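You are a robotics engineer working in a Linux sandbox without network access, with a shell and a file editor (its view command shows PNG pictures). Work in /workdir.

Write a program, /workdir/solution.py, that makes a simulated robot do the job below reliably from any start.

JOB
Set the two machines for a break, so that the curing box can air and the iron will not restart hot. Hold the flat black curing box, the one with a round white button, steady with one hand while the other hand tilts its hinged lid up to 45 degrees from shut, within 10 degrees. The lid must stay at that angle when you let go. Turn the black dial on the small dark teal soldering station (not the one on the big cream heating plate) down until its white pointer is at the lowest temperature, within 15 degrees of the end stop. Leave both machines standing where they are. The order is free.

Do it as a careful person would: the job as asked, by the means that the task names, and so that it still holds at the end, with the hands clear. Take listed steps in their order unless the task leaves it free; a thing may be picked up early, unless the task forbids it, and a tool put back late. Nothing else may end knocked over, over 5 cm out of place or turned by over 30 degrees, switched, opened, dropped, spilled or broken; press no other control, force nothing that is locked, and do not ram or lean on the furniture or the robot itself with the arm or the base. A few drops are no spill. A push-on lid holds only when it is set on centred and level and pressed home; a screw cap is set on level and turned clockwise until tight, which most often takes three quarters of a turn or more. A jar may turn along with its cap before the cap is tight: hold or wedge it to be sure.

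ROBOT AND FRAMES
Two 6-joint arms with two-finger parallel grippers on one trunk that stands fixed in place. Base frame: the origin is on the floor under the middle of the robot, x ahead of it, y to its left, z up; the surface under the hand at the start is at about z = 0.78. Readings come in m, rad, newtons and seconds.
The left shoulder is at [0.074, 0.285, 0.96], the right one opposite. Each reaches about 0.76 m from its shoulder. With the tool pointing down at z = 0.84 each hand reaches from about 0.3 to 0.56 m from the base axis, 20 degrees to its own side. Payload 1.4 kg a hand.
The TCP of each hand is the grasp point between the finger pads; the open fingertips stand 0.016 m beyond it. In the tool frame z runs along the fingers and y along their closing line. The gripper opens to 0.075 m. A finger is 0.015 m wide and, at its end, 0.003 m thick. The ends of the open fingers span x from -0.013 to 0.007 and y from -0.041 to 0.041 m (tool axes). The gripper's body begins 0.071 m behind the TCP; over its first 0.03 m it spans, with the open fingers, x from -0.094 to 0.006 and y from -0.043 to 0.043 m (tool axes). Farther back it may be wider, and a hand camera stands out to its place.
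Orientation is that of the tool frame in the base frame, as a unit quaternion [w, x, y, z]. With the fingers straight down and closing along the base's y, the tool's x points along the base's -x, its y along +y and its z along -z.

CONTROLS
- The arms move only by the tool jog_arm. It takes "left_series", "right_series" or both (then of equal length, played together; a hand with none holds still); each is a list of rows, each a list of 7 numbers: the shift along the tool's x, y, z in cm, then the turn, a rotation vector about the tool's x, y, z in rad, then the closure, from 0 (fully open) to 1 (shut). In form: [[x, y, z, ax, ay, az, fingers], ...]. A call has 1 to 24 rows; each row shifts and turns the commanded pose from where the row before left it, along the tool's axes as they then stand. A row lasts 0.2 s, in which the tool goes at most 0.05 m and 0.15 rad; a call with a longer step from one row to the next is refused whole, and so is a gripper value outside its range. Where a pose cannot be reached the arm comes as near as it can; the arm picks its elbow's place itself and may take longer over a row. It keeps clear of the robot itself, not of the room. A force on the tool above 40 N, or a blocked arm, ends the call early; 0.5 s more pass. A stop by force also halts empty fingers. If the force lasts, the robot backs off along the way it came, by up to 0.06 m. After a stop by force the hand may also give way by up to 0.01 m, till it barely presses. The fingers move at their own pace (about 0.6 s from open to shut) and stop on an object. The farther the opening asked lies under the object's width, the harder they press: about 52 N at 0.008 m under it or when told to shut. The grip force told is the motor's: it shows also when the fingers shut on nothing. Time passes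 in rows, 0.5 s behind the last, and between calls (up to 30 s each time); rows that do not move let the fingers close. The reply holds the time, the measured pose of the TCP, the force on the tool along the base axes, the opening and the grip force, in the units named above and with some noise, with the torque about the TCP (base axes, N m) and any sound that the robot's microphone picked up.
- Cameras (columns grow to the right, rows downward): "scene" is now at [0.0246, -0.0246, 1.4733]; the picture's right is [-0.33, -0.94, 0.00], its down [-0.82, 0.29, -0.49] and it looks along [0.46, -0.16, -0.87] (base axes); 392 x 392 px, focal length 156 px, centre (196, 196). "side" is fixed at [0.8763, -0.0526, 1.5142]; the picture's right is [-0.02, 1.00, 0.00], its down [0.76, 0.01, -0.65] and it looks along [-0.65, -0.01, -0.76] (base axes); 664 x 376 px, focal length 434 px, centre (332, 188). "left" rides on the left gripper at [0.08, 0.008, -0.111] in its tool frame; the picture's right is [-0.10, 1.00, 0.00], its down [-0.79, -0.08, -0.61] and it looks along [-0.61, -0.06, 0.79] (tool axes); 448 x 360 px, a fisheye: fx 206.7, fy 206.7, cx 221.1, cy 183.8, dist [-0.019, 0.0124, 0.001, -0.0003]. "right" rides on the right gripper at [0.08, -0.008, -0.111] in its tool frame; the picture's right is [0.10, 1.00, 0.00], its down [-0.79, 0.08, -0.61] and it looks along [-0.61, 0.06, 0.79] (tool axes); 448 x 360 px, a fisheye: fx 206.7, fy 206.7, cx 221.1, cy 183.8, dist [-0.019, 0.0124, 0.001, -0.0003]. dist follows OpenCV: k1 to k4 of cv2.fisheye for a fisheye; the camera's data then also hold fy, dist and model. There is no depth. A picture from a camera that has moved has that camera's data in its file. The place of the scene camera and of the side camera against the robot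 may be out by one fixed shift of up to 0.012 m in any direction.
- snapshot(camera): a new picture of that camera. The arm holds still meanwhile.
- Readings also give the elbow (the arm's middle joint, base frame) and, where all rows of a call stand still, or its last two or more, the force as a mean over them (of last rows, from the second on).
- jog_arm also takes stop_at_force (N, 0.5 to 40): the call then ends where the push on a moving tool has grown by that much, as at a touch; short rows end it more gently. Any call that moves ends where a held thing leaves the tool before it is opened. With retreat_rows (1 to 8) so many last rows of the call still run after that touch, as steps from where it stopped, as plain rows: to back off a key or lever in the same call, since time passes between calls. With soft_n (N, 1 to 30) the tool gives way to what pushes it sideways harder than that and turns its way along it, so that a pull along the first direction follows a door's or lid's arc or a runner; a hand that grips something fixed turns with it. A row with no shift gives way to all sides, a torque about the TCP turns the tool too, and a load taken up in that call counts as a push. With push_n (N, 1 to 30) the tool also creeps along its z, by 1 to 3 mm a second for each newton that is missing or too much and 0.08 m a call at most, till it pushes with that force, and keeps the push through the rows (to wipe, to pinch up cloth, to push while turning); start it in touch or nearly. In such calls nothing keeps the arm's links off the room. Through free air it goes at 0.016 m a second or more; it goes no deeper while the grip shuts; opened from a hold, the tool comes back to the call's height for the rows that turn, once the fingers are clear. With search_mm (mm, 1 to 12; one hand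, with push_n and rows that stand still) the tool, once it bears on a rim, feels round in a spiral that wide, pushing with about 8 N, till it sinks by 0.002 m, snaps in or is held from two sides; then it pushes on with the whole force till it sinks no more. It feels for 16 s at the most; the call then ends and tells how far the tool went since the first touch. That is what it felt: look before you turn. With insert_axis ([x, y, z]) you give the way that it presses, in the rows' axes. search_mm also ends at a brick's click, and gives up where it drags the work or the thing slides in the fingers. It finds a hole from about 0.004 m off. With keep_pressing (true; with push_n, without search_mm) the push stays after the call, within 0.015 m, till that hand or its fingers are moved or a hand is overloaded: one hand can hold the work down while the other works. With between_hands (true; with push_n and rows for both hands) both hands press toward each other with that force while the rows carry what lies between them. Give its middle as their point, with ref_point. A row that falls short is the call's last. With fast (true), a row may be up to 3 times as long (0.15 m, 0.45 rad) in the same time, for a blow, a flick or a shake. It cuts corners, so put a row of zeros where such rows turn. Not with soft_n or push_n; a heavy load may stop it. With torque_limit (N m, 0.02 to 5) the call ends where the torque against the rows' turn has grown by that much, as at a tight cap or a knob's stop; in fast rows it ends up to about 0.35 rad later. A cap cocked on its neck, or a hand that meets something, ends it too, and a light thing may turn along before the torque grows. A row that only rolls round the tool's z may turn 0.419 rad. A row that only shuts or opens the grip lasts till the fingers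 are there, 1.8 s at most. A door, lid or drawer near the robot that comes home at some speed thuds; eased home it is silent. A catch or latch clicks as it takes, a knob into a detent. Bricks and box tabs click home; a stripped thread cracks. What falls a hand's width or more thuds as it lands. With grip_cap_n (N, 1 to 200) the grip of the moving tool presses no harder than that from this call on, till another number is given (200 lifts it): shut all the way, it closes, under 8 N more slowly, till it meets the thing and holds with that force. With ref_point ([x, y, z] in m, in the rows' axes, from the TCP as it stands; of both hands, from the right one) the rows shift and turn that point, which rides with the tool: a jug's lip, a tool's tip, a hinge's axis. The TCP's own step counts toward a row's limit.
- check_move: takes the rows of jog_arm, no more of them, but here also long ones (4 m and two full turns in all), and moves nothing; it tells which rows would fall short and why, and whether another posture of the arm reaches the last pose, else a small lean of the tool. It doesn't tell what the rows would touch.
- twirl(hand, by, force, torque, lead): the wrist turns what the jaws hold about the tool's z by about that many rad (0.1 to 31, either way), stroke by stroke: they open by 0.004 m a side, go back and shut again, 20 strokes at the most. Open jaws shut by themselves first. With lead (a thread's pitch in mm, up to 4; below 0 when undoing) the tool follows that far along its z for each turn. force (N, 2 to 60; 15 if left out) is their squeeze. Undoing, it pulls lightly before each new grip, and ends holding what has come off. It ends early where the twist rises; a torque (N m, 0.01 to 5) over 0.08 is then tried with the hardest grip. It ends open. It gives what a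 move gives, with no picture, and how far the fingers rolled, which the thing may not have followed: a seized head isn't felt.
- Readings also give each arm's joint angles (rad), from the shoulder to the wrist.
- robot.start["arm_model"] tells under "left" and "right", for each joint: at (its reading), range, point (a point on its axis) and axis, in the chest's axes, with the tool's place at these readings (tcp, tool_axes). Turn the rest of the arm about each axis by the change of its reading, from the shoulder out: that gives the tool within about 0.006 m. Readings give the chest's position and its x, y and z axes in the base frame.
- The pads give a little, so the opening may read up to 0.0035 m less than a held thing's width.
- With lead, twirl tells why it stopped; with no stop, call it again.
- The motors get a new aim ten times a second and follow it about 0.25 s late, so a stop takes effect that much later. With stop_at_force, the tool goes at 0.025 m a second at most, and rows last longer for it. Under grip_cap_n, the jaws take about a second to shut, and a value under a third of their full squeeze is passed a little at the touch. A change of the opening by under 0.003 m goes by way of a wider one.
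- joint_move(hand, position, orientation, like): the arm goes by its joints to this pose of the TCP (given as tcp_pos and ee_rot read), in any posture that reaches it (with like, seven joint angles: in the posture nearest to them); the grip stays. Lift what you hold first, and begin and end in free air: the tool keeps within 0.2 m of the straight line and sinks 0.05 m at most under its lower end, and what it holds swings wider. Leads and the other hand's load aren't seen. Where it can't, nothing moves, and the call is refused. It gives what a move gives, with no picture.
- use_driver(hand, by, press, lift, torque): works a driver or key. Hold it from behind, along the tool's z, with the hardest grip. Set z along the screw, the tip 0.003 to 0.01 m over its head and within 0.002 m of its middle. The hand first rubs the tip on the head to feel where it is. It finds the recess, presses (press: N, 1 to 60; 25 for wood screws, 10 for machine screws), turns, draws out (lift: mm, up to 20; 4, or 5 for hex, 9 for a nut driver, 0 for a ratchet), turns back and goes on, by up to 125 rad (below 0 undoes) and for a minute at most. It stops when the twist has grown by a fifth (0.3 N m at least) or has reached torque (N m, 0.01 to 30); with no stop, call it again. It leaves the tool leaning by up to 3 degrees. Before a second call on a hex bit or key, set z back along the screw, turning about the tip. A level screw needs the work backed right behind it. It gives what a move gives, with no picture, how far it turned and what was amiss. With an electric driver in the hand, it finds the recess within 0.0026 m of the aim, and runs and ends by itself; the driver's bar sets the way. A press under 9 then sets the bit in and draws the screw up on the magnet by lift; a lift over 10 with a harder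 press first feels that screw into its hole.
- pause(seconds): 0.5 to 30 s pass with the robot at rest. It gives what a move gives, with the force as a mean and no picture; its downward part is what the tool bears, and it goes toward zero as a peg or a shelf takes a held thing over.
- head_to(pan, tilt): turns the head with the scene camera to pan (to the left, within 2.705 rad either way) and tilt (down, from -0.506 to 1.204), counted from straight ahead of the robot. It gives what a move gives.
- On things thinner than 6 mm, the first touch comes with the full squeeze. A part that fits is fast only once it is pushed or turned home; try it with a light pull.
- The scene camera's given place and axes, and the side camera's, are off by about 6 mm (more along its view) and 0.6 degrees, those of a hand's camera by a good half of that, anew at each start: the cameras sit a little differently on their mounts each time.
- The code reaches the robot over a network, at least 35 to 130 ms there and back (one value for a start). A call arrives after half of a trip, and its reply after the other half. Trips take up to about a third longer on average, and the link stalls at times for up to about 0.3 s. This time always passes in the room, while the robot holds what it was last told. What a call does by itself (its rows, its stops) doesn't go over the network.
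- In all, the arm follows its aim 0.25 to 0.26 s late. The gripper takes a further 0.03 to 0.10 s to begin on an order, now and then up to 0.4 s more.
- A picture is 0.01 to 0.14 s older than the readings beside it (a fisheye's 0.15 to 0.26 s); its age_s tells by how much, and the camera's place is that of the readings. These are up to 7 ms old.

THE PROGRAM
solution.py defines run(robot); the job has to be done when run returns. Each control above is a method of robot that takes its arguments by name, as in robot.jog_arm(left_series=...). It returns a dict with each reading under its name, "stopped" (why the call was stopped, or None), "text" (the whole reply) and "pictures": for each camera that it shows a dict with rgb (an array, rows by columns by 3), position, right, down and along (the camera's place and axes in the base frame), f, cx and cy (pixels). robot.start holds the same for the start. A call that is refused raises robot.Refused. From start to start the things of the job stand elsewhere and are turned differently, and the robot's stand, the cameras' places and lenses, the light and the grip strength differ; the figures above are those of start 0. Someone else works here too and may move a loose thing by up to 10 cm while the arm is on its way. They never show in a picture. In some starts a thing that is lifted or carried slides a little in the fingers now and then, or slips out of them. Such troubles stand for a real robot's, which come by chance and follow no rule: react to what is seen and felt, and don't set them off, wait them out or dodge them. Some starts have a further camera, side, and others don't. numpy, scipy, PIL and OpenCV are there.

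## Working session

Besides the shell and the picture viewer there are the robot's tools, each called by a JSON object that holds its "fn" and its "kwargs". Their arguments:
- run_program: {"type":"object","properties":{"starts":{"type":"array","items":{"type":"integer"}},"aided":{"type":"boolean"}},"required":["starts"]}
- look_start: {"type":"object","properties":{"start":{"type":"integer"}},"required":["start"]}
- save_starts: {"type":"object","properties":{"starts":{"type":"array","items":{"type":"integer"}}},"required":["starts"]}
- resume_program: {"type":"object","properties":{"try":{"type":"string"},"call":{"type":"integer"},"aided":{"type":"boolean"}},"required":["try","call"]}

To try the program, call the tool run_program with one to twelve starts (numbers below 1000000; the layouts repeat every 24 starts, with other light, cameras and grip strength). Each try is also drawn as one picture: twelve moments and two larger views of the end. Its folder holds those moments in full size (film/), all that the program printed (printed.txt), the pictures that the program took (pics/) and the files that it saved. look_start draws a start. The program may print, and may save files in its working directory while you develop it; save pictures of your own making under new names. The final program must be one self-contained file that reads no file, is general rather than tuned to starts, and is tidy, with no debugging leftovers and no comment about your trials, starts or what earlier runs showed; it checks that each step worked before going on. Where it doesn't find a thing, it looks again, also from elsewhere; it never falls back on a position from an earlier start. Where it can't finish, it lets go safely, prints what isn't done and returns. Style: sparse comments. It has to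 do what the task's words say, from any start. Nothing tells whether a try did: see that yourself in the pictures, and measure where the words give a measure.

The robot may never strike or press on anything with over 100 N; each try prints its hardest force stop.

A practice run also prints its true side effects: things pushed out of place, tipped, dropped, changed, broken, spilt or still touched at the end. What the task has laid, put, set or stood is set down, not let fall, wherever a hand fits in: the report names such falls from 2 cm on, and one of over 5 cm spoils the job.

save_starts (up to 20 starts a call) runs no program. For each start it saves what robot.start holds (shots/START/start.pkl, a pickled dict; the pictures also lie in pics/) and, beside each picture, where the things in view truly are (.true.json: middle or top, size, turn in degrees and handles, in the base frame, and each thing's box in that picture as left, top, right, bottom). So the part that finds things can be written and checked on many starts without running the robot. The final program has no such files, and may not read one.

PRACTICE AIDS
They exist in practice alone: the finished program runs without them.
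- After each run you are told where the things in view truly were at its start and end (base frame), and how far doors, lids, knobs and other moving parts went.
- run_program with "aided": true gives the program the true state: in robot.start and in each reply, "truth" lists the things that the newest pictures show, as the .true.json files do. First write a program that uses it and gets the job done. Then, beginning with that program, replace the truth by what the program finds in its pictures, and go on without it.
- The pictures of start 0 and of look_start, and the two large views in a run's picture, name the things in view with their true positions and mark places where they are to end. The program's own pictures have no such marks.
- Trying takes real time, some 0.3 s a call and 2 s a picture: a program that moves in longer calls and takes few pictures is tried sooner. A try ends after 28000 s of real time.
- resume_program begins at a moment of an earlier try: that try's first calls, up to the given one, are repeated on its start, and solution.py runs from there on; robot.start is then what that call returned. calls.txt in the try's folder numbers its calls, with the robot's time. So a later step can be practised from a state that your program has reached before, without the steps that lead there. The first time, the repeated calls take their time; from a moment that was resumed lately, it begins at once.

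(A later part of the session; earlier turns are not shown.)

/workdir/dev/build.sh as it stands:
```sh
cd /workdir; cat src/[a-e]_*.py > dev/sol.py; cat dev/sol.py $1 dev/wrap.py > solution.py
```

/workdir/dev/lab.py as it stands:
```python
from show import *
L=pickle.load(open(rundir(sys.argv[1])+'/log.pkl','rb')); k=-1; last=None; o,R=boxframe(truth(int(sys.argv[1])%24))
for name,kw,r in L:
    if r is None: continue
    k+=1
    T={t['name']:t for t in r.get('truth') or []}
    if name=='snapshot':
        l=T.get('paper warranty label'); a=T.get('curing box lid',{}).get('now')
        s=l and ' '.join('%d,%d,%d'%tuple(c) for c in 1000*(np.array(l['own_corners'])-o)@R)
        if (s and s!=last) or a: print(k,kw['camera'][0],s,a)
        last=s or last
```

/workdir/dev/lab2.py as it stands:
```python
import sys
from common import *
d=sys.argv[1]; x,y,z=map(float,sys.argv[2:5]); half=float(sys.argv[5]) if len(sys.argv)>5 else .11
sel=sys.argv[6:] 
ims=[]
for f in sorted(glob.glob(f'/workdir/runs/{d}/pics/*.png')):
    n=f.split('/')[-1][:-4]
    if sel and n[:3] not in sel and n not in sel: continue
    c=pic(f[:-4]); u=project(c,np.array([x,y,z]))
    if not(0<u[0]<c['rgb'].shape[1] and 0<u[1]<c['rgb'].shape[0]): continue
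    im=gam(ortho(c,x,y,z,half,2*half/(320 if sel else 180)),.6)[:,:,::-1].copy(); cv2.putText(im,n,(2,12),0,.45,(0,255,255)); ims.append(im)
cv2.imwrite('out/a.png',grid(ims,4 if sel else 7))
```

View /workdir/dev/out/b.png

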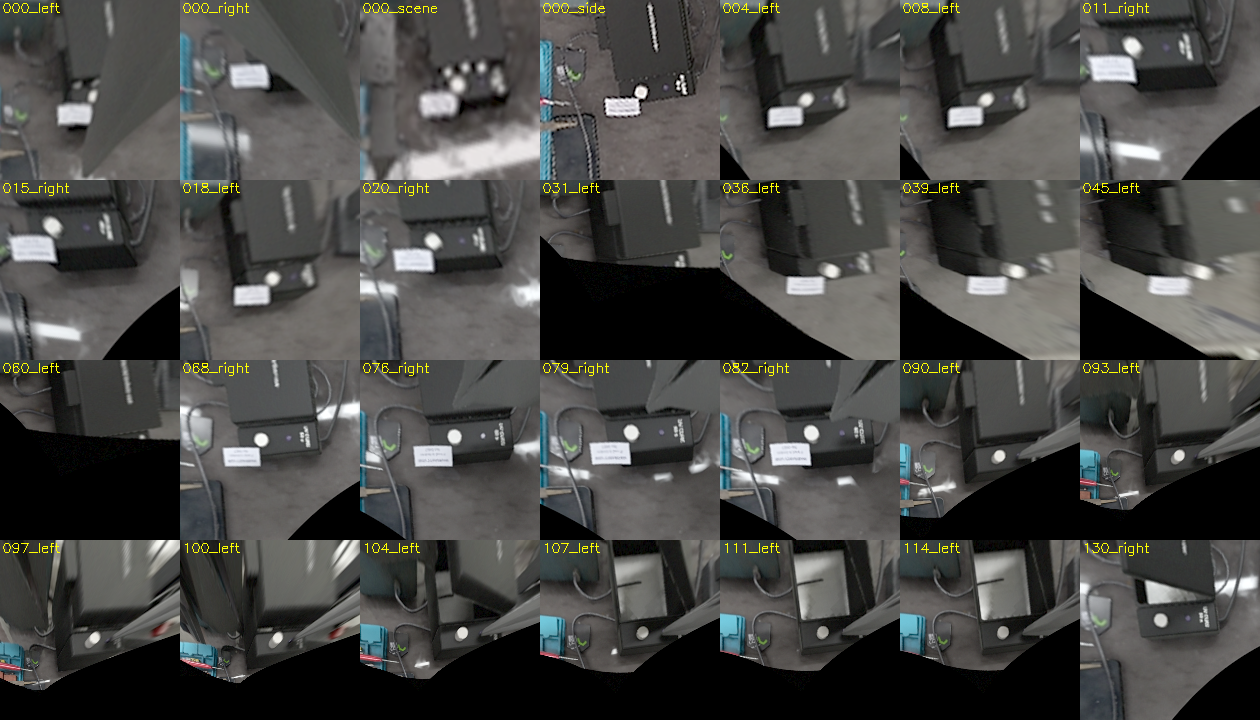

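View /workdir/dev/out/a.png

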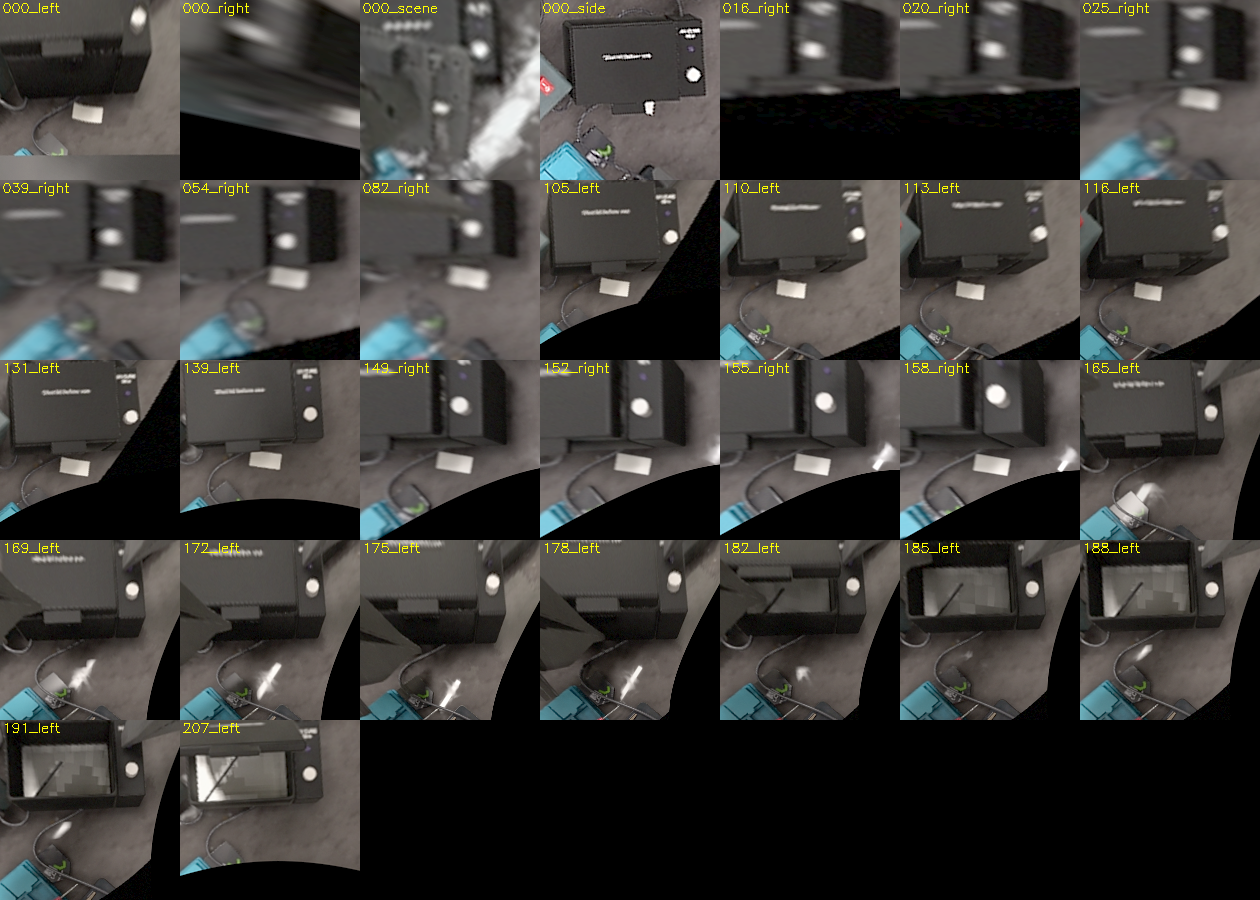

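```bash
cd /workdir/dev; sed -n 80,92p ../runs/028_start101/calls.txt | cut -c1-260; sed -n 157,167p ../runs/028_start109/calls.txt | cut -c1-260; python lab2.py 028_start93 0.54 -0.05 0.822 0.11 000_side 018 114 121 135 141 145 148 151 155 158 174; cat x_side.py | head -40; for d in 018_start45 019_start45 018_start85; do echo $d; ls ../runs/$d; head -c 900 ../runs/$d/printed.txt; done; python lab.py 45 | tail -20
```

```text
80 111.0 s jog_arm
81 112.1 s pause
82 112.2 s snapshot
83 113.6 s jog_arm
84 114.6 s pause
85 114.7 s snapshot
86 117.0 s jog_arm
87 118.0 s pause
88 118.1 s snapshot
89 120.3 s jog_arm
90 121.4 s pause
91 121.5 s snapshot
92 122.7 s jog_arm
157 198.8 s jog_arm
158 199.8 s pause
159 199.9 s snapshot
160 201.3 s jog_arm
161 202.3 s pause
162 202.4 s snapshot
163 203.4 s jog_arm
164 204.4 s pause
165 204.5 s snapshot
166 206.0 s jog_arm
167 207.3 s jog_arm


def run(robot):
    rig = Rig(robot)
    tip = rig.tool("left").out(TIP)
    for lean, up, back in (0.95, 0.06, 0.04), (0.75, 0.05, 0.045):
        h = bearing("right", tip)
        goal = within_reach("right", Pose(tip + Z * up - rot(Z * h) @ X * back, aim(h, lean)))
        if lean > .9:
            rig.play({"right": sweep("right", rig.told["right"], raised("right", goal, 0.05, 0.08))})
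        rig.move("right", goal.shifted(-rot(Z * h) @ X * 0.04 + 0.02 * Z))
        rig.view("right")
    rig.view("left")
018_start45
calls.txt
dbg.txt
film
film.png
log.pkl
pics
printed.txt
solution.py
start -25,-28,8 -22,-66,5 -2,-66,6 -4,-26,8
near -25,-26,8 -21,-65,6 -1,-64,6 -4,-24,8
pressed -44,-41,9 -32,-79,1 -13,-72,3 -25,-35,10
[-10. -33.  17.] -44,-35,8 -35,-73,3 -15,-69,4 -24,-31,9
[-11. -41.  17.] -66,-82,54 -31,-85,35 -27,-101,45 -61,-98,64
[-11. -53.  15.] None
[-12. -65.  14.] None
[-16. -89.   0.] None
up None
end None
end None
019_start45
calls.txt
dbg.txt
film
film.png
log.pkl
pics
printed.txt
solution.py
start -25,-28,8 -22,-66,5 -2,-66,6 -4,-26,8
Traceback (most recent call last):
  File "solution.py", line 1351, in run
    try: _run(_Spy(robot))
         ~~~~^^^^^^^^^^^^^
  File "solution.py", line 1291, in run
    box = steer(rig, hand, box, at, .0025); say(rig, hand, (1000 * box.pose.into(rig.tool(hand).out(P))).round())
  File "solution.py", line 1114, in steer
    rig.settle(hand, seen.pose @ local, 0.8 * within)
    ~~~~~~~~~~^^^^^^^^^^^^^^^^^^^^^^^^^^^^^^^^^^^^^^^
  File "solution.py", line 733, in settle
    raise Setback(f"something holds the {hand} hand back")
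<run_path>.Setback: something holds the left hand back

018_start85
calls.txt
dbg.txt
film
film.png
log.pkl
pics
printed.txt
solution.py
start -7,-56,7 31,-57,6 32,-37,9 -7,-36,10
near -7,-54,8 32,-55,8 32,-35,8 -7,-34,8
pressed -8,-50,8 31,-51,8 32,-31,8 -7,-30,8
[ 11. -34.  16.] -7,-52,8 32,-54,8 32,-34,8 -7,-33,8
[ 11. -43.  16.] -7,-62,6 32,-63,5 32,-44,8 -7,-42,8
[ 12. -73.   7.] None
[ 11. -83.   6.] None
[ 11. -93.   6.] None
Traceback (most recent call last):
  File "solution.py", line 1347, in run
    try: _run(_Spy(robot))
         ~~~~^^^^^^^^^^^^^
  File "solution.py", line 1295, in run
    rig.move(hand, rig.told[hand].shifted(.05 * Z)); say(rig, hand, 'up')
    ~~~~~~~~^^^^^^^^^^^^^^^^^^^^^^^^^^^^^^^^^^^^^^^
  File "solution.py", line 715, in move
    self.play({hand: line(self.told[hand], within_reach(hand, pose), step)})
    ~~~~~~~~~^^^^^^^^^^^^^^^^^^^^^^^^^^^^^^^^^^^^^^^^^^^^^^^^^^^^^^^^^^^^^^^
  File "solution.py", line 1314, in play
    try: op(s, paths, **o)
         ~~^^^^^^^^^^^^^^^
  File "solution27 l -25,-27,8 -22,-66,5 -2,-66,6 -4,-26,8 -0.0
47 l -27,-27,8 -22,-66,5 -3,-64,6 -7,-24,8 -0.0
52 l -26,-26,8 -23,-66,5 -3,-63,6 -7,-24,8 -0.0
```

View /workdir/dev/out/a.png

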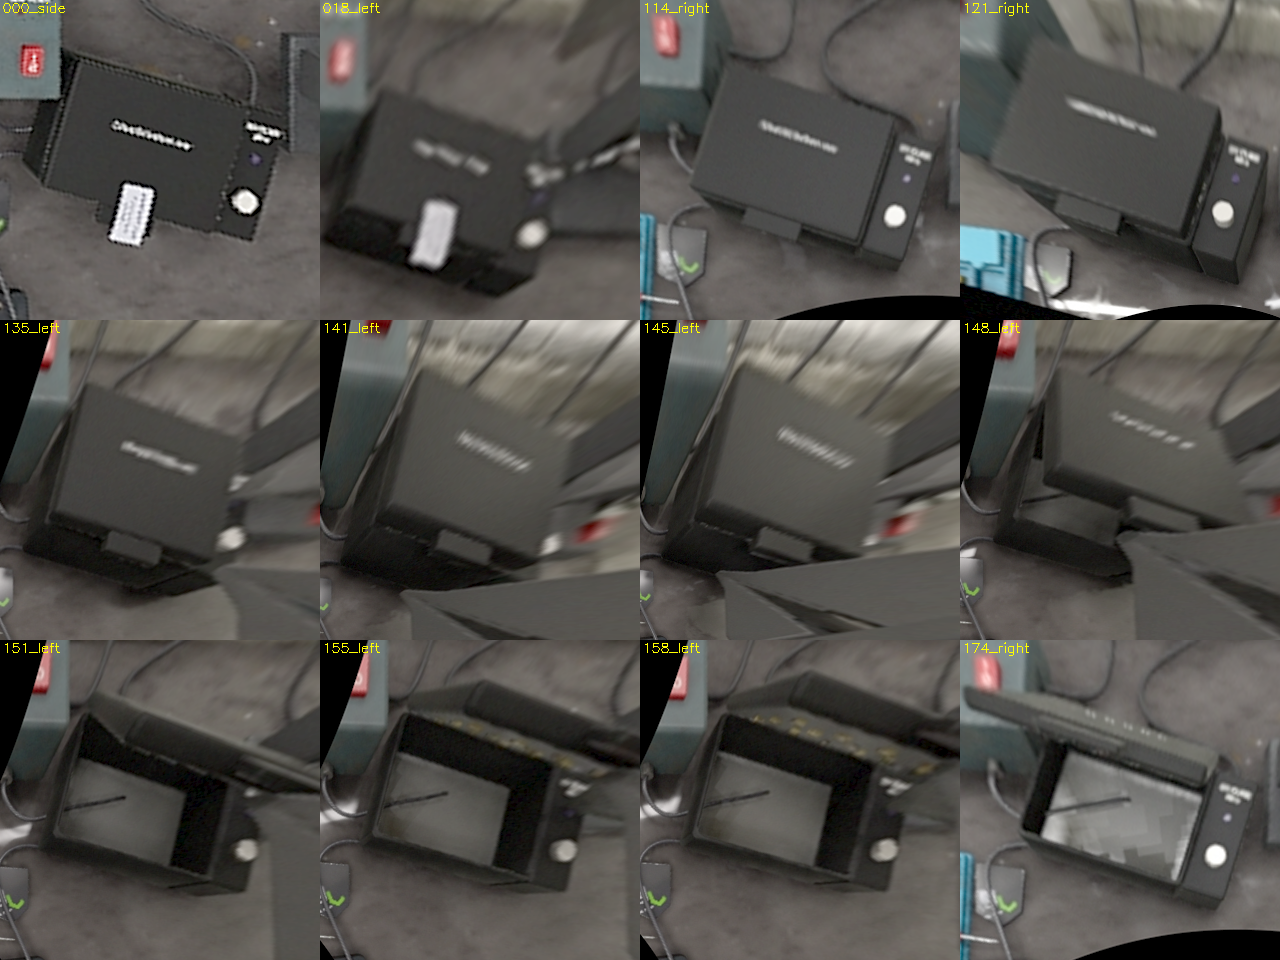

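```bash
cd /workdir/dev; python lab2.py 028_start93 0.54 -0.01 0.822 0.16 020 031 036 039 045 051 063 070 079 087 106 114; grep -c . ../runs/028_start93/calls.txt; sed -n 20,62p ../runs/028_start93/calls.txt | tr '\n' ';'; head -3 ../runs/028_start93/calls.txt
```

```text
151
20 23.4 s jog_arm;21 23.6 s check_move;22 25.1 s jog_arm;23 25.3 s check_move;24 28.1 s jog_arm;25 28.9 s jog_arm;26 30.0 s pause;27 30.1 s snapshot;28 31.2 s check_move;29 33.3 s jog_arm;30 34.6 s pause;31 34.7 s snapshot;32 36.5 s jog_arm;33 37.5 s pause;34 37.6 s snapshot;35 39.3 s jog_arm;36 40.1 s jog_arm;37 40.9 s jog_arm;38 42.0 s pause;39 42.1 s snapshot;40 43.3 s jog_arm;41 44.1 s jog_arm;42 44.9 s jog_arm;43 46.0 s pause;44 46.1 s snapshot;45 50.0 s jog_arm;46 51.1 s jog_arm;47 52.3 s jog_arm;48 53.6 s jog_arm;49 53.8 s check_move;50 56.4 s jog_arm;51 56.7 s check_move;52 58.9 s jog_arm;53 60.0 s pause;54 60.1 s snapshot;55 60.3 s check_move;56 62.5 s jog_arm;57 62.8 s check_move;58 65.0 s jog_arm;59 66.1 s pause;60 66.2 s snapshot;61 73.1 s check_move;62 75.3 s jog_arm;1 2.4 s jog_arm
2 3.6 s jog_arm
3 4.7 s pause
```

View /workdir/dev/out/a.png

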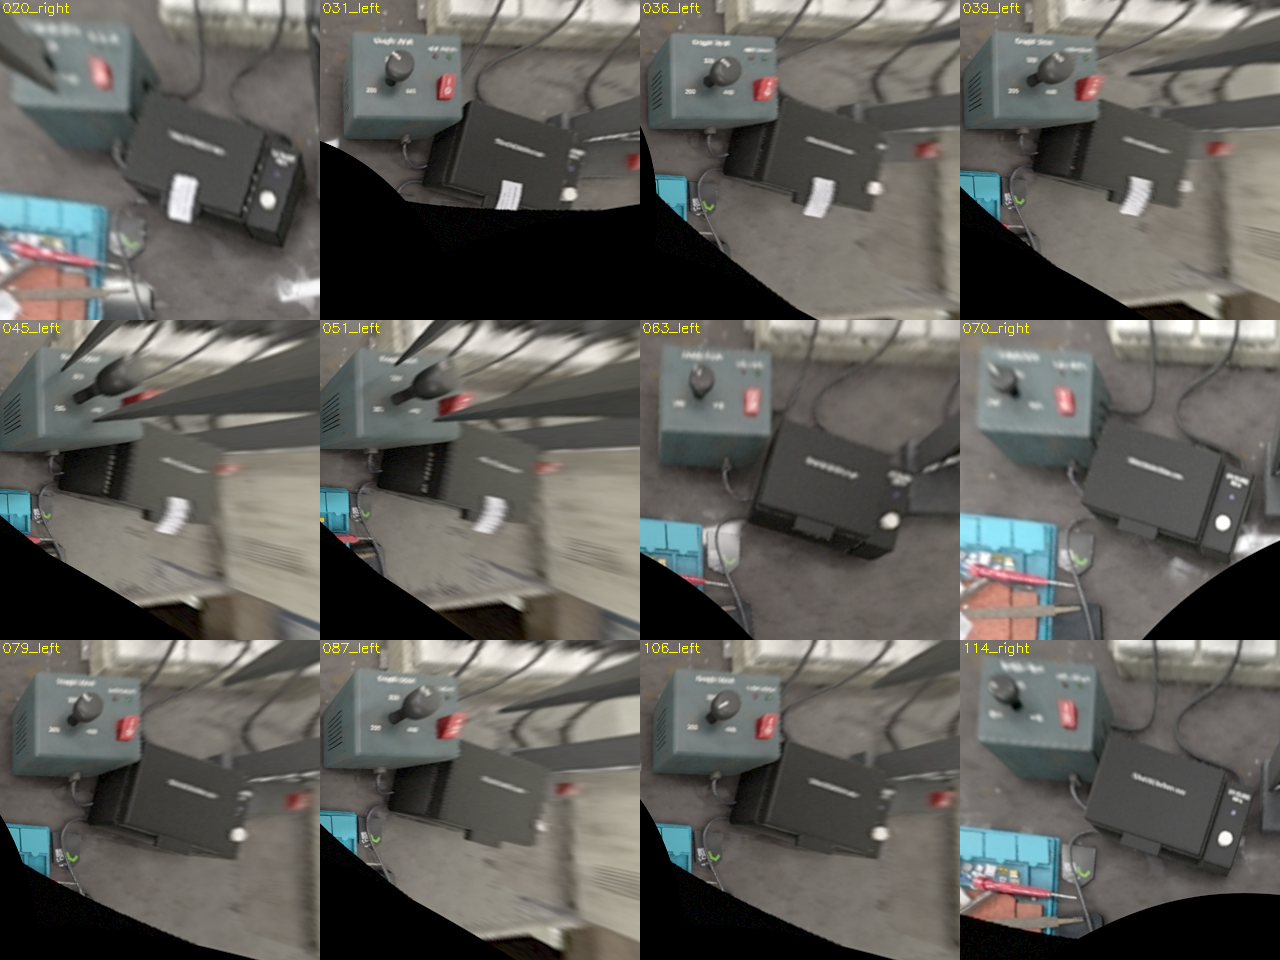

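```bash
cd /workdir; grep snapshot runs/028_start101/calls.txt | sed -n 15,16p; sed -n 70,78p runs/028_start101/calls.txt | tr '\n' ';'; echo; grep snapshot runs/028_start109/calls.txt | sed -n 26,27p
cat > solution.py <<'E'
import numpy as np
from scipy.spatial.transform import Rotation
def run(robot):
    r = robot.start
    R = Rotation.from_quat(np.roll(r["right_ee_rot"], -1)).as_matrix()
    def say(tag, r):
        s = robot.snapshot(camera="right")
        T = {t["name"]: t for t in s["truth"]}
        l = T.get("paper warranty label")
        print(tag, r["right_tcp_pos"], r["right_contact_force"], T.get("UV curing box", {}).get("centre"), l and l["own_corners"])
    say("start", r)
    for k in range(10):
        d = 0.5 if k == 0 else 0.25
        r = robot.jog_arm(right_series=[[*(R.T @ [0, 0, -d / 10]), 0, 0, 0, 1]] * 10)
        say(k, r)
E
```

```text
70 97.9 s snapshot
76 106.0 s snapshot
70 97.9 s snapshot;71 99.2 s jog_arm;72 101.3 s jog_arm;73 101.9 s check_move;74 104.9 s jog_arm;75 105.9 s pause;76 106.0 s snapshot;77 108.3 s jog_arm;78 109.3 s pause;
135 174.5 s snapshot
141 182.7 s snapshot
```

{"fn": "resume_program", "kwargs": {"try": "028_start101", "call": 70, "aided": true}}

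```text
start 101: the program ran to its end; ended at 124 s after 21 calls; force stops 0; side effects: warranty tag was pushed out of place; uv box is still touched; picture: runs/029_start101/film.png
truly, at the start (base frame, m): UV curing box middle [0.536, -0.058, 0.799], turned -171.0 degrees; curing box lid middle [0.553, -0.054, 0.819], turned to -0.0 degrees (shut 0.0, open 100.0); temperature dial middle [0.614, 0.083, 0.839], turned to 70.0 degrees (shut 0.0, open 240.0); heating plate dial middle [0.355, -0.365, 0.836], turned to 0.0 degrees (shut 0.0, open 240.0); soldering iron middle [0.321, 0.153, 0.795], turned -101.0 degrees; small black phone middle [0.361, 0.037, 0.784], turned -86.0 degrees; wide rubber offcut middle [0.39, 0.096, 0.785], turned 0.0 degrees; heating plate switch middle [0.357, -0.432, 0.827], turned to -12.0 degrees (shut -12.0, open 12.0); flat file middle [0.412, 0.098, 0.789], turned -83.0 degrees; tin heat shield middle [0.392, 0.173, 0.788], turned -90.0 degrees; tweezers arm middle [0.411, 0.173, 0.793], turned to -0.0 degrees (shut 0.0, open 5.0); screen heating plate middle [0.45, -0.39, 0.806], turned -90.0 degrees; curved tweezers middle [0.413, 0.182, 0.792], turned -55.0 degrees; paper warranty label middle [0.451, -0.026, 0.812], its own corners [[0.462, -0.045, 0.814], [0.46, -0.006, 0.812], [0.44, -0.007, 0.81], [0.442, -0.046, 0.812]], 100% lying open; red precision screwdriver middle [0.448, 0.093, 0.793], turned -97.0 degrees; red soldering pad middle [0.372, 0.22, 0.785], turned -92.0 degrees
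truly, at the end (base frame, m): UV curing box middle [0.535, -0.058, 0.8], turned -172.0 degrees; curing box lid middle [0.551, -0.055, 0.821], turned to -0.0 degrees (shut 0.0, open 100.0); temperature dial middle [0.614, 0.083, 0.839], turned to 2.6 degrees (shut 0.0, open 240.0); curing box button middle [0.47, -0.049, 0.812], slid to -0.0 (shut 0.0, open 0.002); soldering iron cord middle [0.501, -0.025, 0.785]; spare part pack middle [0.481, 0.045, 0.782], turned 0.0 degrees; curing box cord middle [0.6, -0.134, 0.807]; small black phone middle [0.361, 0.037, 0.784], turned -86.0 degrees; soldering station switch middle [0.606, 0.032, 0.83], turned to -12.0 degrees (shut -12.0, open 12.0); right mat lid middle [0.495, 0.092, 0.788], turned to -0.0 degrees (shut 0.0, open 130.0); fume fan middle [0.57, -0.23, 0.842], turned -90.0 degrees; black key flex middle [0.441, 0.1, 0.783], turned -94.0 degrees; fume fan switch middle [0.546, -0.265, 0.796], turned to -12.0 degrees (shut -12.0, open 12.0); red precision screwdriver middle [0.448, 0.093, 0.793], turned -97.0 degrees; wide rubber offcut middle [0.39, 0.096, 0.785], turned 0.0 degrees; flat file middle [0.412, 0.098, 0.789], turned -83.0 degrees
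truly, parts that move: curing box lid turns from 0 (shut) to 100 (open) degrees: -0 at the start, -0 to -0 on the way, -0 at the end; temperature dial turns from 0 (shut) to 240 (open) degrees: 70 at the start, 2.6 to 70 on the way, 2.6 at the end; heating plate dial turns from 0 (shut) to 240 (open) degrees: 0 at the start, 0 to 0 on the way, 0 at the end; heating plate switch turns from -12 (shut) to 12 (open) degrees: -12 at the start, -12 to -12 on the way, -12 at the end; tweezers arm turns from 0 (shut) to 5 (open) degrees: -0 at the start, -0 to -0 on the way, -0 at the end; curing box button slides from 0 (shut) to 2 (open) mm: -0 at the start, -0 to -0 on the way, -0 at the end; fan rotor turns from 0 (shut) to 360 (open) degrees: -0 at the start, -0 to -0 on the way, -0 at the end; soldering station switch turns from -12 (shut) to 12 (open) degrees: -12 at the start, -12 to -12 on the way, -12 at the end
start [0.467, -0.0847, 0.8559] [-1.5, -0.1, 1.5] [0.536, -0.058, 0.799] [[0.462, -0.045, 0.814], [0.46, -0.006, 0.812], [0.44, -0.007, 0.81], [0.442, -0.046, 0.812]]
0 [0.4668, -0.0848, 0.8506] [-0.5, -0.6, 2.7] [0.536, -0.058, 0.799] [[0.462, -0.045, 0.814], [0.46, -0.006, 0.812], [0.44, -0.007, 0.81], [0.442, -0.046, 0.812]]
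1 [0.4674, -0.0846, 0.8485] [0.3, -0.3, 2.2] [0.536, -0.058, 0.799] [[0.462, -0.045, 0.814], [0.46, -0.006, 0.812], [0.44, -0.007, 0.81], [0.442, -0.046, 0.812]]
2 [0.467, -0.0846, 0.8455] [-0.4, -0.5, 1.6] [0.536, -0.058, 0.799] [[0.462, -0.045, 0.814], [0.46, -0.006, 0.812], [0.44, -0.007, 0.81], [0.442, -0.046, 0.812]]
3 [0.4664, -0.0848, 0.8426] [-1.2, 0.6, 1.8] [0.536, -0.058, 0.799] [[0.462, -0.045, 0.814], [0.46, -0.006, 0.812], [0.44, -0.007, 0.81], [0.442, -0.046, 0.812]]
4 [0.4666, -0.0846, 0.8411] [0.5, 0.3, 2.0] [0.536, -0.058, 0.799] None
5 [0.467, -0.0836, 0.8411] [0.3, -0.2, 4.5] [0.536, -0.058, 0.799] None
6 [0.4664, -0.0827, 0.8396] [0.7, -1.2, 4.7] [0.535, -0.058, 0.8] None
7 [0.4664, -0.0821, 0.8395] [-0.7, -1.4, 5.3] [0.535, -0.058, 0.8] None
8 [0.467, -0.0812, 0.8394] [-0.5, -1.7, 5.2] [0.535, -0.058, 0.8] None
9 [0.4668, -0.0803, 0.839] [-1.4, -1.8, 6.0] [0.535, -0.058, 0.8] None
```

{"fn": "resume_program", "kwargs": {"try": "028_start109", "call": 135, "aided": true}}

```text
start 109: the program ran to its end; ended at 201 s after 21 calls; force stops 0; side effects: uv box is still touched; picture: runs/030_start109/film.png
truly, at the start (base frame, m): UV curing box middle [0.357, 0.335, 0.799], turned -87.0 degrees; curing box lid middle [0.355, 0.352, 0.819], turned to -0.0 degrees (shut 0.0, open 100.0); temperature dial middle [0.305, 0.492, 0.839], turned to 70.0 degrees (shut 0.0, open 240.0); paper warranty label middle [0.294, 0.322, 0.781], its own corners [[0.307, 0.34, 0.782], [0.301, 0.3, 0.781], [0.282, 0.303, 0.781], [0.287, 0.343, 0.782]], 100% lying open; soldering iron cord middle [0.299, 0.335, 0.785]; spare part pack middle [0.239, 0.371, 0.782], turned 45.0 degrees; curing box button middle [0.343, 0.271, 0.815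], slid to -0.0 (shut 0.0, open 0.002); small black phone middle [0.16, 0.279, 0.784], turned -42.0 degrees; flat file middle [0.155, 0.358, 0.788], turned -39.0 degrees; wide rubber offcut middle [0.139, 0.34, 0.785], turned 45.0 degrees; red precision screwdriver middle [0.181, 0.377, 0.793], turned -52.0 degrees; right mat lid middle [0.217, 0.412, 0.787], turned to -0.0 degrees (shut 0.0, open 130.0); middle mat lid middle [0.193, 0.439, 0.787], turned to -0.0 degrees (shut 0.0, open 130.0); SIM card holder middle [0.165, 0.432, 0.783], turned -57.0 degrees; soldering station switch middle [0.335, 0.45, 0.83], turned to -12.0 degrees (shut -12.0, open 12.0); small lithium cell middle [0.124, 0.428, 0.789], turned -95.0 degrees
truly, at the end (base frame, m): UV curing box middle [0.358, 0.334, 0.799], turned -87.0 degrees; curing box lid middle [0.356, 0.352, 0.819], turned to -0.0 degrees (shut 0.0, open 100.0); temperature dial middle [0.305, 0.492, 0.839], turned to 0.0 degrees (shut 0.0, open 240.0); curing box button middle [0.343, 0.271, 0.814], slid to -0.0 (shut 0.0, open 0.002); soldering iron cord middle [0.3, 0.336, 0.785]; paper warranty label middle [0.288, 0.332, 0.781], its own corners [[0.292, 0.354, 0.781], [0.303, 0.315, 0.782], [0.284, 0.31, 0.782], [0.272, 0.348, 0.781]], 100% lying open; curing box cord middle [0.463, 0.358, 0.792]; fume fan middle [0.495, 0.24, 0.842], turned -45.0 degrees; fan rotor middle [0.506, 0.25, 0.847], turned to -0.0 degrees (shut 0.0, open 360.0); fume fan switch middle [0.503, 0.198, 0.796], turned to -12.0 degrees (shut -12.0, open 12.0); spare part pack middle [0.239, 0.371, 0.782], turned 45.0 degrees; soldering station switch middle [0.335, 0.45, 0.83], turned to -12.0 degrees (shut -12.0, open 12.0); soldering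 station cord middle [0.428, 0.454, 0.799]; fume fan cord middle [0.564, 0.313, 0.799]; right mat lid middle [0.217, 0.413, 0.787], turned to -0.0 degrees (shut 0.0, open 130.0); soldering station middle [0.322, 0.484, 0.804], turned -45.0 degrees
truly, parts that move: curing box lid turns from 0 (shut) to 100 (open) degrees: -0 at the start, -0 to -0 on the way, -0 at the end; temperature dial turns from 0 (shut) to 240 (open) degrees: 70 at the start, -0 to 70 on the way, 0 at the end; curing box button slides from 0 (shut) to 2 (open) mm: -0 at the start, -0 to -0 on the way, -0 at the end; right mat lid turns from 0 (shut) to 130 (open) degrees: -0 at the start, -0 to -0 on the way, -0 at the end; middle mat lid turns from 0 (shut) to 130 (open) degrees: -0 at the start, -0 to -0 on the way, -0 at the end; soldering station switch turns from -12 (shut) to 12 (open) degrees: -12 at the start, -12 to -12 on the way, -12 at the end; fan rotor turns from 0 (shut) to 360 (open) degrees: -0 at the start, -0 to -0 on the way, -0 at the end; earbuds drawer slides from 0 (shut) to 110 (open) mm: 0 at the start, 0 to 0 on the way, 0 at the end
start [0.3733, 0.2792, 0.8434] [-0.5, 0.3, 1.9] [0.358, 0.335, 0.799] [[0.307, 0.34, 0.782], [0.301, 0.3, 0.781], [0.282, 0.303, 0.781], [0.287, 0.343, 0.782]]
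0 [0.3719, 0.2807, 0.8415] [-0.4, -0.5, 1.7] [0.358, 0.335, 0.799] [[0.307, 0.34, 0.782], [0.301, 0.3, 0.781], [0.282, 0.303, 0.781], [0.287, 0.343, 0.782]]
1 [0.3713, 0.2796, 0.8367] [-1.0, -2.4, 1.6] [0.358, 0.335, 0.799] [[0.307, 0.34, 0.782], [0.301, 0.3, 0.781], [0.282, 0.303, 0.781], [0.287, 0.343, 0.782]]
2 [0.3714, 0.2794, 0.8321] [-3.3, -5.6, 1.6] [0.358, 0.335, 0.799] [[0.307, 0.34, 0.783], [0.302, 0.3, 0.781], [0.282, 0.303, 0.781], [0.288, 0.343, 0.783]]
3 [0.3721, 0.2807, 0.8319] [1.0, 1.9, 1.3] [0.358, 0.335, 0.799] [[0.307, 0.34, 0.782], [0.302, 0.3, 0.782], [0.282, 0.303, 0.782], [0.288, 0.343, 0.782]]
4 [0.3733, 0.2812, 0.8321] [2.9, 3.8, 2.3] [0.358, 0.335, 0.799] [[0.307, 0.34, 0.781], [0.302, 0.3, 0.782], [0.282, 0.303, 0.782], [0.288, 0.343, 0.781]]
5 [0.3737, 0.2827, 0.8318] [-2.2, -1.9, 2.9] [0.358, 0.335, 0.799] [[0.307, 0.34, 0.781], [0.302, 0.3, 0.782], [0.282, 0.303, 0.782], [0.288, 0.343, 0.781]]
6 [0.3752, 0.2843, 0.8314] [-1.7, -3.9, 3.3] [0.358, 0.335, 0.799] [[0.307, 0.34, 0.781], [0.302, 0.3, 0.782], [0.282, 0.303, 0.782], [0.288, 0.343, 0.781]]
7 [0.376, 0.2851, 0.8312] [-0.1, -0.7, 2.2] [0.358, 0.334, 0.799] [[0.307, 0.34, 0.782], [0.302, 0.3, 0.781], [0.282, 0.303, 0.781], [0.288, 0.343, 0.782]]
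8 [0.3769, 0.2868, 0.8311] [-1.3, -1.4, 2.9] [0.358, 0.334, 0.799] [[0.292, 0.354, 0.781], [0.303, 0.315, 0.782], [0.284, 0.31, 0.782], [0.272, 0.348, 0.781]]
9 [0.3791, 0.2878, 0.8312] [4.3, 7.7, 1.9] [0.358, 0.334, 0.799] [[0.292, 0.354, 0.781], [0.303, 0.315, 0.782], [0.284, 0.31, 0.782], [0.272, 0.348, 0.781]]
```

```bash
cd /workdir; bash dev/build.sh; sed -n 140,450p src/b_vision.py
```

```text
# The bench with its clutter, and the robot's crossbeam and mast (base frame).
FIXTURES = [
    Solid((0, -1000, 0), (1000, 1000, 792), *BLACK),
    Solid((-90, -430, 800), (156, 430, 868), *BLACK),
    Solid((-80, -30, 868), (-20, 30, 1500), *BLACK, disc=True),
]


def fixture_gaps(balls):
    return np.min([solid.distance(balls[0]) for solid in FIXTURES], 0) - balls[1]


class Thing(namedtuple("Thing", "model pose angle support")):
    def gaps(self, balls, solids=None):
        """Distance of each ball from this machine."""
        local = self.pose.into(balls[0])
        turned = self.model.joint(self.angle).into(local)
        return np.min([s.distance(turned if s.moving else local)
                       for s in solids or self.model.solids if not (s.flat or s.hollow)], 0) - balls[1]


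# ---------------------------------------------------------------- seeing

SURE, LIKELY = 0.48, 0.36

# A hand camera's place, and the outline of an open finger as that camera sees it (tool axes).
CAMERA = np.array([0.08, 0, -0.111])
FINGER_OUTLINE = np.array([
    (-32, 37.5, -27), (-15, 37.5, -5), (-1, 37.5, 12.5), (7, 37.5, 13), (7, 39.5, 13), (7, 44, -13), (7, 61, -52),
    (7, 61.5, -61)]) / 1000


def across(direction):
    return direction[..., ::-1] * [1, -1]


def sample(image, uv):
    grid = uv.reshape(len(uv), -1, 2).astype(np.float32)
    return cv2.remap(image, grid, None, cv2.INTER_LINEAR).reshape(uv.shape[:-1] + image.shape[2:])


class View:
    """A fisheye picture from a hand; `free` tells for each pixel how far nothing known is in the way."""

    def __init__(self, picture, fix=NO_CHANGE):
        self.pos = fix.out(np.array(picture["position"], float))
        self.axes = np.array([picture[k] for k in ("right", "down", "along")], float) @ fix.R.T
        self.f, self.dist = picture["f"], picture["dist"]
        self.centre = np.array([picture["cx"], picture["cy"]]) - 0.5
        self.image = tone(cv2.GaussianBlur(np.asarray(picture["rgb"], np.float32), (0, 0), 0.6))
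        self.free = np.zeros(self.image.shape[:2], np.float32)
        cv2.circle(self.free, np.int32(self.centre), int(1.04 * self.f), 1, -1)
        self.free[:3] = self.free[-3:] = 0

    def bend(self, angle):
        return angle * np.polyval([*self.dist[::-1], 1], angle**2)

    def project(self, points):
        q = (points - self.pos) @ self.axes.T
        r = np.maximum(np.hypot(q[..., 0], q[..., 1]), 1e-9)
        angle = np.minimum(np.arctan2(r, q[..., 2]), 1.9)
        return self.centre + q[..., :2] * (self.f * self.bend(angle) / r)[..., None]

    def rays(self, uv):
        d, angles = (uv - self.centre) / self.f, np.linspace(0, 1.9, 200)
        angle = np.interp(norm(d), self.bend(angles), angles)[..., None]
        return np.concatenate([unit(d) * np.sin(angle), np.cos(angle)], -1) @ self.axes

    def shown(self, points):
        """The share of the points that falls in the picture."""
        return np.mean(sample(self.free, self.project(points)) > 0)

    def hide_own_hand(self, tool, width):
        finger = np.vstack([FINGER_OUTLINE, (-0.09, 0.062, -0.07), (-0.09, 0.037, -0.06)])
        finger = finger - Y * (FULL_OPEN - width) / 2
        body = np.array(list(product((-0.094, 0.007), (-0.05, 0, 0.05), (-0.064, -0.14))))
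        for hull in finger, finger * [1, -1, 1], body:
            outline = cv2.convexHull(np.int32(self.project(tool.out(hull))))
            cv2.fillConvexPoly(self.free, outline, 0)
            cv2.polylines(self.free, [outline], True, 0, 5)

    def hide_balls(self, balls):
        for centre, radius in zip(balls[0][0], balls[1]):
            far, shadow = norm(centre - self.pos), np.ones_like(self.free)
            cv2.circle(shadow, np.int32(self.project(centre)), int(self.f * np.arcsin(min(1, radius / far))), far, -1)
            self.free = np.minimum(self.free, shadow)

    def past(self, things):
        """This view, less what the given machines hide."""
        view, (high, wide) = copy(self), self.free.shape
        rays = self.rays(np.mgrid[1:wide:3, 1:high:3].T)
        for model, pose, angle, _ in things:
            depth, _ = model.cast(pose.into(self.pos), rays.reshape(-1, 3) @ pose.R, angle)
            depth = cv2.erode(np.minimum(depth, 1).astype(np.float32).reshape(rays.shape[:2]), None)
            view.free = np.minimum(view.free, cv2.resize(depth, (wide, high)))
        return view


def step_gauge(step):
    """Weights that turn a measured colour step into about 1 where it is clear and as expected."""
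    return unit(step) / (0.08 + 0.25 * norm(step))[:, None]


def nearest_edges(view, uv, normal, step, reach):
    """Offset along each normal to the best matching edge in the picture, and how clear that is."""
    s = np.arange(-reach - 1.5, reach + 1.6, 0.5)
    path = uv[:, None] + s[:, None] * normal[:, None]
    profile = sum(sample(view.image, path + k * across(normal)[:, None]) for k in (-1, 0, 1)) / 3
    rise = np.einsum("nsc,nc->ns", profile[:, 4:] - profile[:, :-4], step_gauge(step))
    s, before, here, after = s[3:-3], rise[:, :-2], rise[:, 1:-1], rise[:, 2:]
    peak = (here >= before) & (here > after) & (here > 0.2)
    merit = peak * np.minimum(here, 1.3) * np.exp(-0.8 * (s / reach)**2)
    best = np.arange(len(uv)), merit.argmax(1)
    before, here, after = before[best], here[best], after[best]
    fine = np.clip(0.25 * (after - before) / np.maximum(2 * here - before - after, 1e-6), -0.25, 0.25)
    return s[best[1]] + fine, peak[best] * np.minimum(here, 1)


def plainness(view, model, pose, angle, outline):
    """The share of the model's faces on which the picture shows no pattern."""
    (left, top), (right, bottom) = outline.min(0), outline.max(0)
    uv = np.mgrid[left:right:20j, top:bottom:20j].T.reshape(-1, 1, 2) + list(product((-2, 2), repeat=2))
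    depth, colour = model.cast(pose.into(view.pos), view.rays(uv.reshape(-1, 2)) @ pose.R, angle)
    on_face = (depth.reshape(-1, 4) < sample(view.free, uv)).all(1) & (np.ptp(colour[:, 0].reshape(-1, 4), 1) == 0)
    return np.sum(on_face & (np.ptp(sample(view.image, uv), 1).mean(1) < 0.25)) / max(1, on_face.sum())


def fit(view, model, pose, angle, play=1e-4, reaches=(5, 4, 3, 2, 2)):
    """Draw the model's outline onto the picture's edges; `play` is the doubt in its joint's angle."""
    far = norm(pose.p - view.pos)
    stiffness = 1 / np.array([0.05, 0.05, 1, 0.1, 0.1, 0.008 + 0.04 * far, play])**2
    first_angle = angle
    for reach in reaches:
        keep, normal, step = model.edges(view, pose, angle)
        if len(keep) < 50:
            return Thing(model, pose, angle, 0.0)
        local = model.shape(angle)[keep]
        points = pose.out(local)
        uv = view.project(points)
        offset, clear = nearest_edges(view, uv, normal, step, reach)
        slide = np.stack([((view.project(points + 1e-5 * d) - uv) * normal).sum(1) / 1e-5 for d in (X, Y, Z)], 1)
        swing = np.cross(model.axis, local - model.pivot) @ pose.R.T * model.moving[keep, None]
        J = np.c_[np.cross(points - pose.p, slide), slide, (slide * swing).sum(1)]
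        pull = np.r_[np.cross(pose.R[:, 2], Z), 0, 0, model.z - pose.p[2], first_angle - angle]
        x = np.zeros(7)
        for scale in reach * np.array([1, 0.6, 0.4, 0.3]):
            weight = 0.3 * clear / (1 + ((offset - J @ x) / scale)**2)**2 / max(1, scale)**2
            x = np.linalg.solve(J.T * weight @ J + np.diag(stiffness), J.T * weight @ offset + stiffness * pull)
        pose, angle = Pose(pose.p + x[3:6], rot(x[:3]) @ pose.R), angle + x[6]
    agreed = clear * np.exp(-((offset - J @ x) / 1.2)**2)
    share = np.bincount(model.part[keep])[model.part[keep]]**-0.5 * np.minimum(norm(step), 1.2)
    unlikely = max(0, (stiffness * pull**2)[:6].sum() - 8) / 100
    patterned = 0.5 * max(0, model.plain - plainness(view, model, pose, angle, uv))
    return Thing(model, pose, angle, np.average(agreed, weights=share) - unlikely - patterned)


def best_of(fits):
    return max(filter(None, fits), key=lambda f: f.support, default=None)


def search(view, model, guesses, play=1e-4, tries=5):
    """Best fit from guesses (pose, angle, shifts), which are first ranked by a blurred edge score."""
    soft, ranked = cv2.GaussianBlur(view.image, (0, 0), 1.2), []
    for pose, angle, shifts in guesses:
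        keep, normal, step = model.edges(view, pose, angle)
        if len(keep) < 50:
            continue
        uv = view.project(pose.out(model.shape(angle)[keep]) + shifts[:, None])
        rise = sample(soft, uv + 2.5 * normal) - sample(soft, uv - 2.5 * normal)
        score = (np.clip((rise * step_gauge(step)).sum(-1), -0.5, 1) * (sample(view.free, uv) > 0)).mean(1)
        for _ in range(1 + 2 * (len(shifts) > 100)):
            k = score.argmax()
            ranked.append((score[k], pose.shifted(shifts[k]), angle))
            score[norm(shifts - shifts[k]) < 0.008] = -1
    ranked.sort(key=lambda r: -r[0])
    fits = [fit(view, model, pose, angle, play) for _, pose, angle in ranked[:tries]]
    if not fits:
        return None
    best = best_of(fits)
    fits += [fit(view, model, best.pose, best.angle, play, reaches) for reaches in ((12, 8, 5, 3, 2, 2), (3, 2, 2))]
    return best_of(fits)


def track(view, thing, play=1e-4):
    """Fit a machine near where it is expected."""
    step = 0.022 * max(0.15, norm(thing.pose.p - view.pos))
    shifts = lattice(step, 5, 5, 2) * [1, 1, 1.6] @ np.linalg.svd([thing.pose.p - view.pos])[2][::-1]
    angles = [thing.angle] if play < 0.01 else np.unique(np.maximum(0, thing.angle + np.arange(-play, play, 0.09)))
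    guesses = [(Pose(thing.pose.p, rot(Z * turn) @ thing.pose.R), angle, shifts)
               for turn in ((-0.06, 0, 0.06) if len(angles) == 1 else (0,)) for angle in angles]
    return best_of([search(view, thing.model, guesses, play), fit(view, thing.model, thing.pose, thing.angle, play)])


def marks(view, model):
    """Places of the spots in the picture that look most like the model's mark."""
    spot, image = model.solids[1], view.image
    if model.mark == "red":
        signal, levels = image[..., 0] - image[..., 1:].mean(2), (0.3, 0.5, 0.7)
    else:
        signal, levels = image.min(2), tone([70, 110, 160])
    found = []
    for level in levels:
        count, labels, stats, centres = cv2.connectedComponentsWithStats(np.uint8((signal > level) & (view.free > 0)))
        for k in range(1, count):
            left, top, wide, high, area = stats[k]
            ray = view.rays(centres[k])
            if area < 4 or ray[2] > -0.25:
                continue
            far = (model.z + spot.hi[2] - view.pos[2]) / ray[2]
            size = 2 * np.sqrt(spot.half[0] * spot.half[1]) * view.f / far
            if not (0.3 < area / (size**2 * (0.2 - 0.7 * ray[2])) < 3 and max(wide, high) < 2.4 * size):
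                continue
            pad = int(0.4 * size) + 2
            window = np.s_[max(0, top - pad):top + high + pad, max(0, left - pad):left + wide + pad]
            inside = labels[window] == k
            rim = np.percentile(signal[window][~inside], 60)
            found.append((signal[window][inside].max() - rim, view.pos + far * ray))
    places = []
    for contrast, place in sorted(found, key=lambda f: -f[0]):
        if contrast > 0.35 and all(norm(place - p) > 0.012 for p in places):
            places.append(place)
    return places[:6]


def detect(view, model, angle=0.0):
    """Fit a machine wherever it is in the picture."""
    fits = []
    for place in marks(view, model):
        shifts = np.outer(np.linspace(-0.16, 0.16, 9), place - view.pos)
        poses = [Pose(place - R @ model.solids[1].mid, R) for R in rot(np.outer(np.arange(0, 360, 6) * DEG, Z))]
        guesses = [(pose, angle, shifts) for pose in poses if view.shown(pose.out(model.points)) > 0.5]
        fits.append(search(view, model, guesses, tries=3))
    return best_of(found for found in fits if found and view.shown(found.pose.out(model.points)) > 0.5)


def locate(view, thing, play=1e-4):
    """Fit a machine near where it is expected and, failing that, farther afield."""
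    seen = track(view, thing, play)
    if seen.support > SURE:
        return seen
    poses = (Pose(thing.pose.p, rot(0.09 * axis) @ thing.pose.R) for axis in (X, Y, Z, -X, -Y, -Z))
    fits = [track(view, thing._replace(pose=pose), play) for pose in poses]
    return best_of([seen, *fits, detect(view, thing.model, thing.angle)])


def levelled(view, thing, anchor):
    """The machine set level on the bench, taking the anchor's misfit in height as the camera's pitch."""
    sight = anchor.pose.p - view.pos
    drop = view.pos[2] - (anchor.model.z + anchor.pose.p[2]) / 2
    run = norm(sight[:2])
    stretch = np.sqrt(max(sight @ sight - drop**2, 0)) / run if run > drop / 2 else 1
    place = np.r_[thing.pose.p[:2] + (stretch - 1) * sight[:2], thing.model.z]
    return thing._replace(pose=Pose(place, rot(Z * thing.pose.yaw)))


def read_lid(view, box):
    """The box fitted anew, with no assumption about its lid."""
    return best_of(fit(view, BOX, box.pose, angle, 0.1, (3, 2, 2)) for angle in np.arange(0, 1.6, 0.06))


def read_dial(view, station):
    """Angle of the white pointer above the lowest temperature, or None if it doesn't show."""
    face, shifts = lattice(0.0005, 17, 17, 0), lattice(0.0005, 4, 4, 0)
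    face = face[norm(face) < 0.0085]
    points = station.pose.out(face + shifts[:, None] + Z * POINTER_Z)
    light = sample(view.image.mean(2), view.project(points))
    angles = np.arange(-40, 300) * DEG
    along, beside, _ = (rot(np.outer(angles - LOWEST_MARK, Z)) @ face.T).swapaxes(0, 1)
    bars = np.exp(-(beside**2 + np.minimum(along - 0.003, 0)**2) / 0.0017**2)
    match = unit(light - light.mean(1)[:, None]) @ unit(bars - bars.mean(1)[:, None]).T
    match = (match - (norm(shifts)[:, None] / 0.005)**2).max(0)
    return angles[match.argmax()] if match.max() > 0.5 and view.shown(points) > 0.9 else None


def finger_edges(view, tool, width, mount=NO_CHANGE):
    """Points on the fingers' outline (tool axes), their places in the picture and their normals there."""
    outline = (FINGER_OUTLINE if width > 0.02 else FINGER_OUTLINE[3:]) - Y * (FULL_OPEN - width) / 2
    pairs = [(a + (b - a) * f, b - a) for side in (outline, outline * [1, -1, 1])
             for a, b in zip(side, side[1:]) for f in np.linspace(0.1, 0.9, 5)]
    points, tangents = np.array(pairs).transpose(1, 0, 2)
    uv, onward = (view.project(tool.out(mount.into(p))) for p in (points, points + 0.01 * tangents))
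    return points, uv, across(unit(onward - uv))


def camera_mount(shots):
    """How a hand's camera is displaced (tool axes), from its fingers in (view, tool, width) shots."""
    def mount(x):
        return Pose(x[:3] + CAMERA - rot(x[3:]) @ CAMERA, rot(x[3:]))

    shifts = lattice(0.0013, 9, 7, 10)
    score = -200 * norm(shifts)**2
    for view, tool, width in shots:
        points, _, normal = finger_edges(view, tool, width)
        uv = view.project(tool.out(points - shifts[:, None]))
        score += np.tanh(norm(sample(view.image, uv + 1.5 * normal) - sample(view.image, uv - 1.5 * normal))).mean(1)
    x, doubt = np.r_[shifts[score.argmax()], 0, 0, 0], np.repeat([0.005, 0.008], 3)
    for reach in 4, 3, 2, 2:
        rows, misses = [np.diag(1 / doubt)], [-x / doubt]
        for view, *hand in shots:
            _, uv, normal = finger_edges(view, *hand, mount(x))
            step = sample(view.image, uv + reach * normal) - sample(view.image, uv - reach * normal)
            offset, clear = nearest_edges(view, uv, normal, step, reach)
            weight = clear * np.minimum(norm(step), 1) / (1 + (2 * offset / reach)**2)
            slopes = [((finger_edges(view, *hand, mount(x + d))[1] - uv) * normal).sum(1) for d in 1e-5 * np.eye(6)]
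            rows.append((weight * slopes).T / 1e-5)
            misses.append(weight * offset)
        x += np.linalg.lstsq(np.vstack(rows), np.hstack(misses), rcond=None)[0]
    return mount(x)
```

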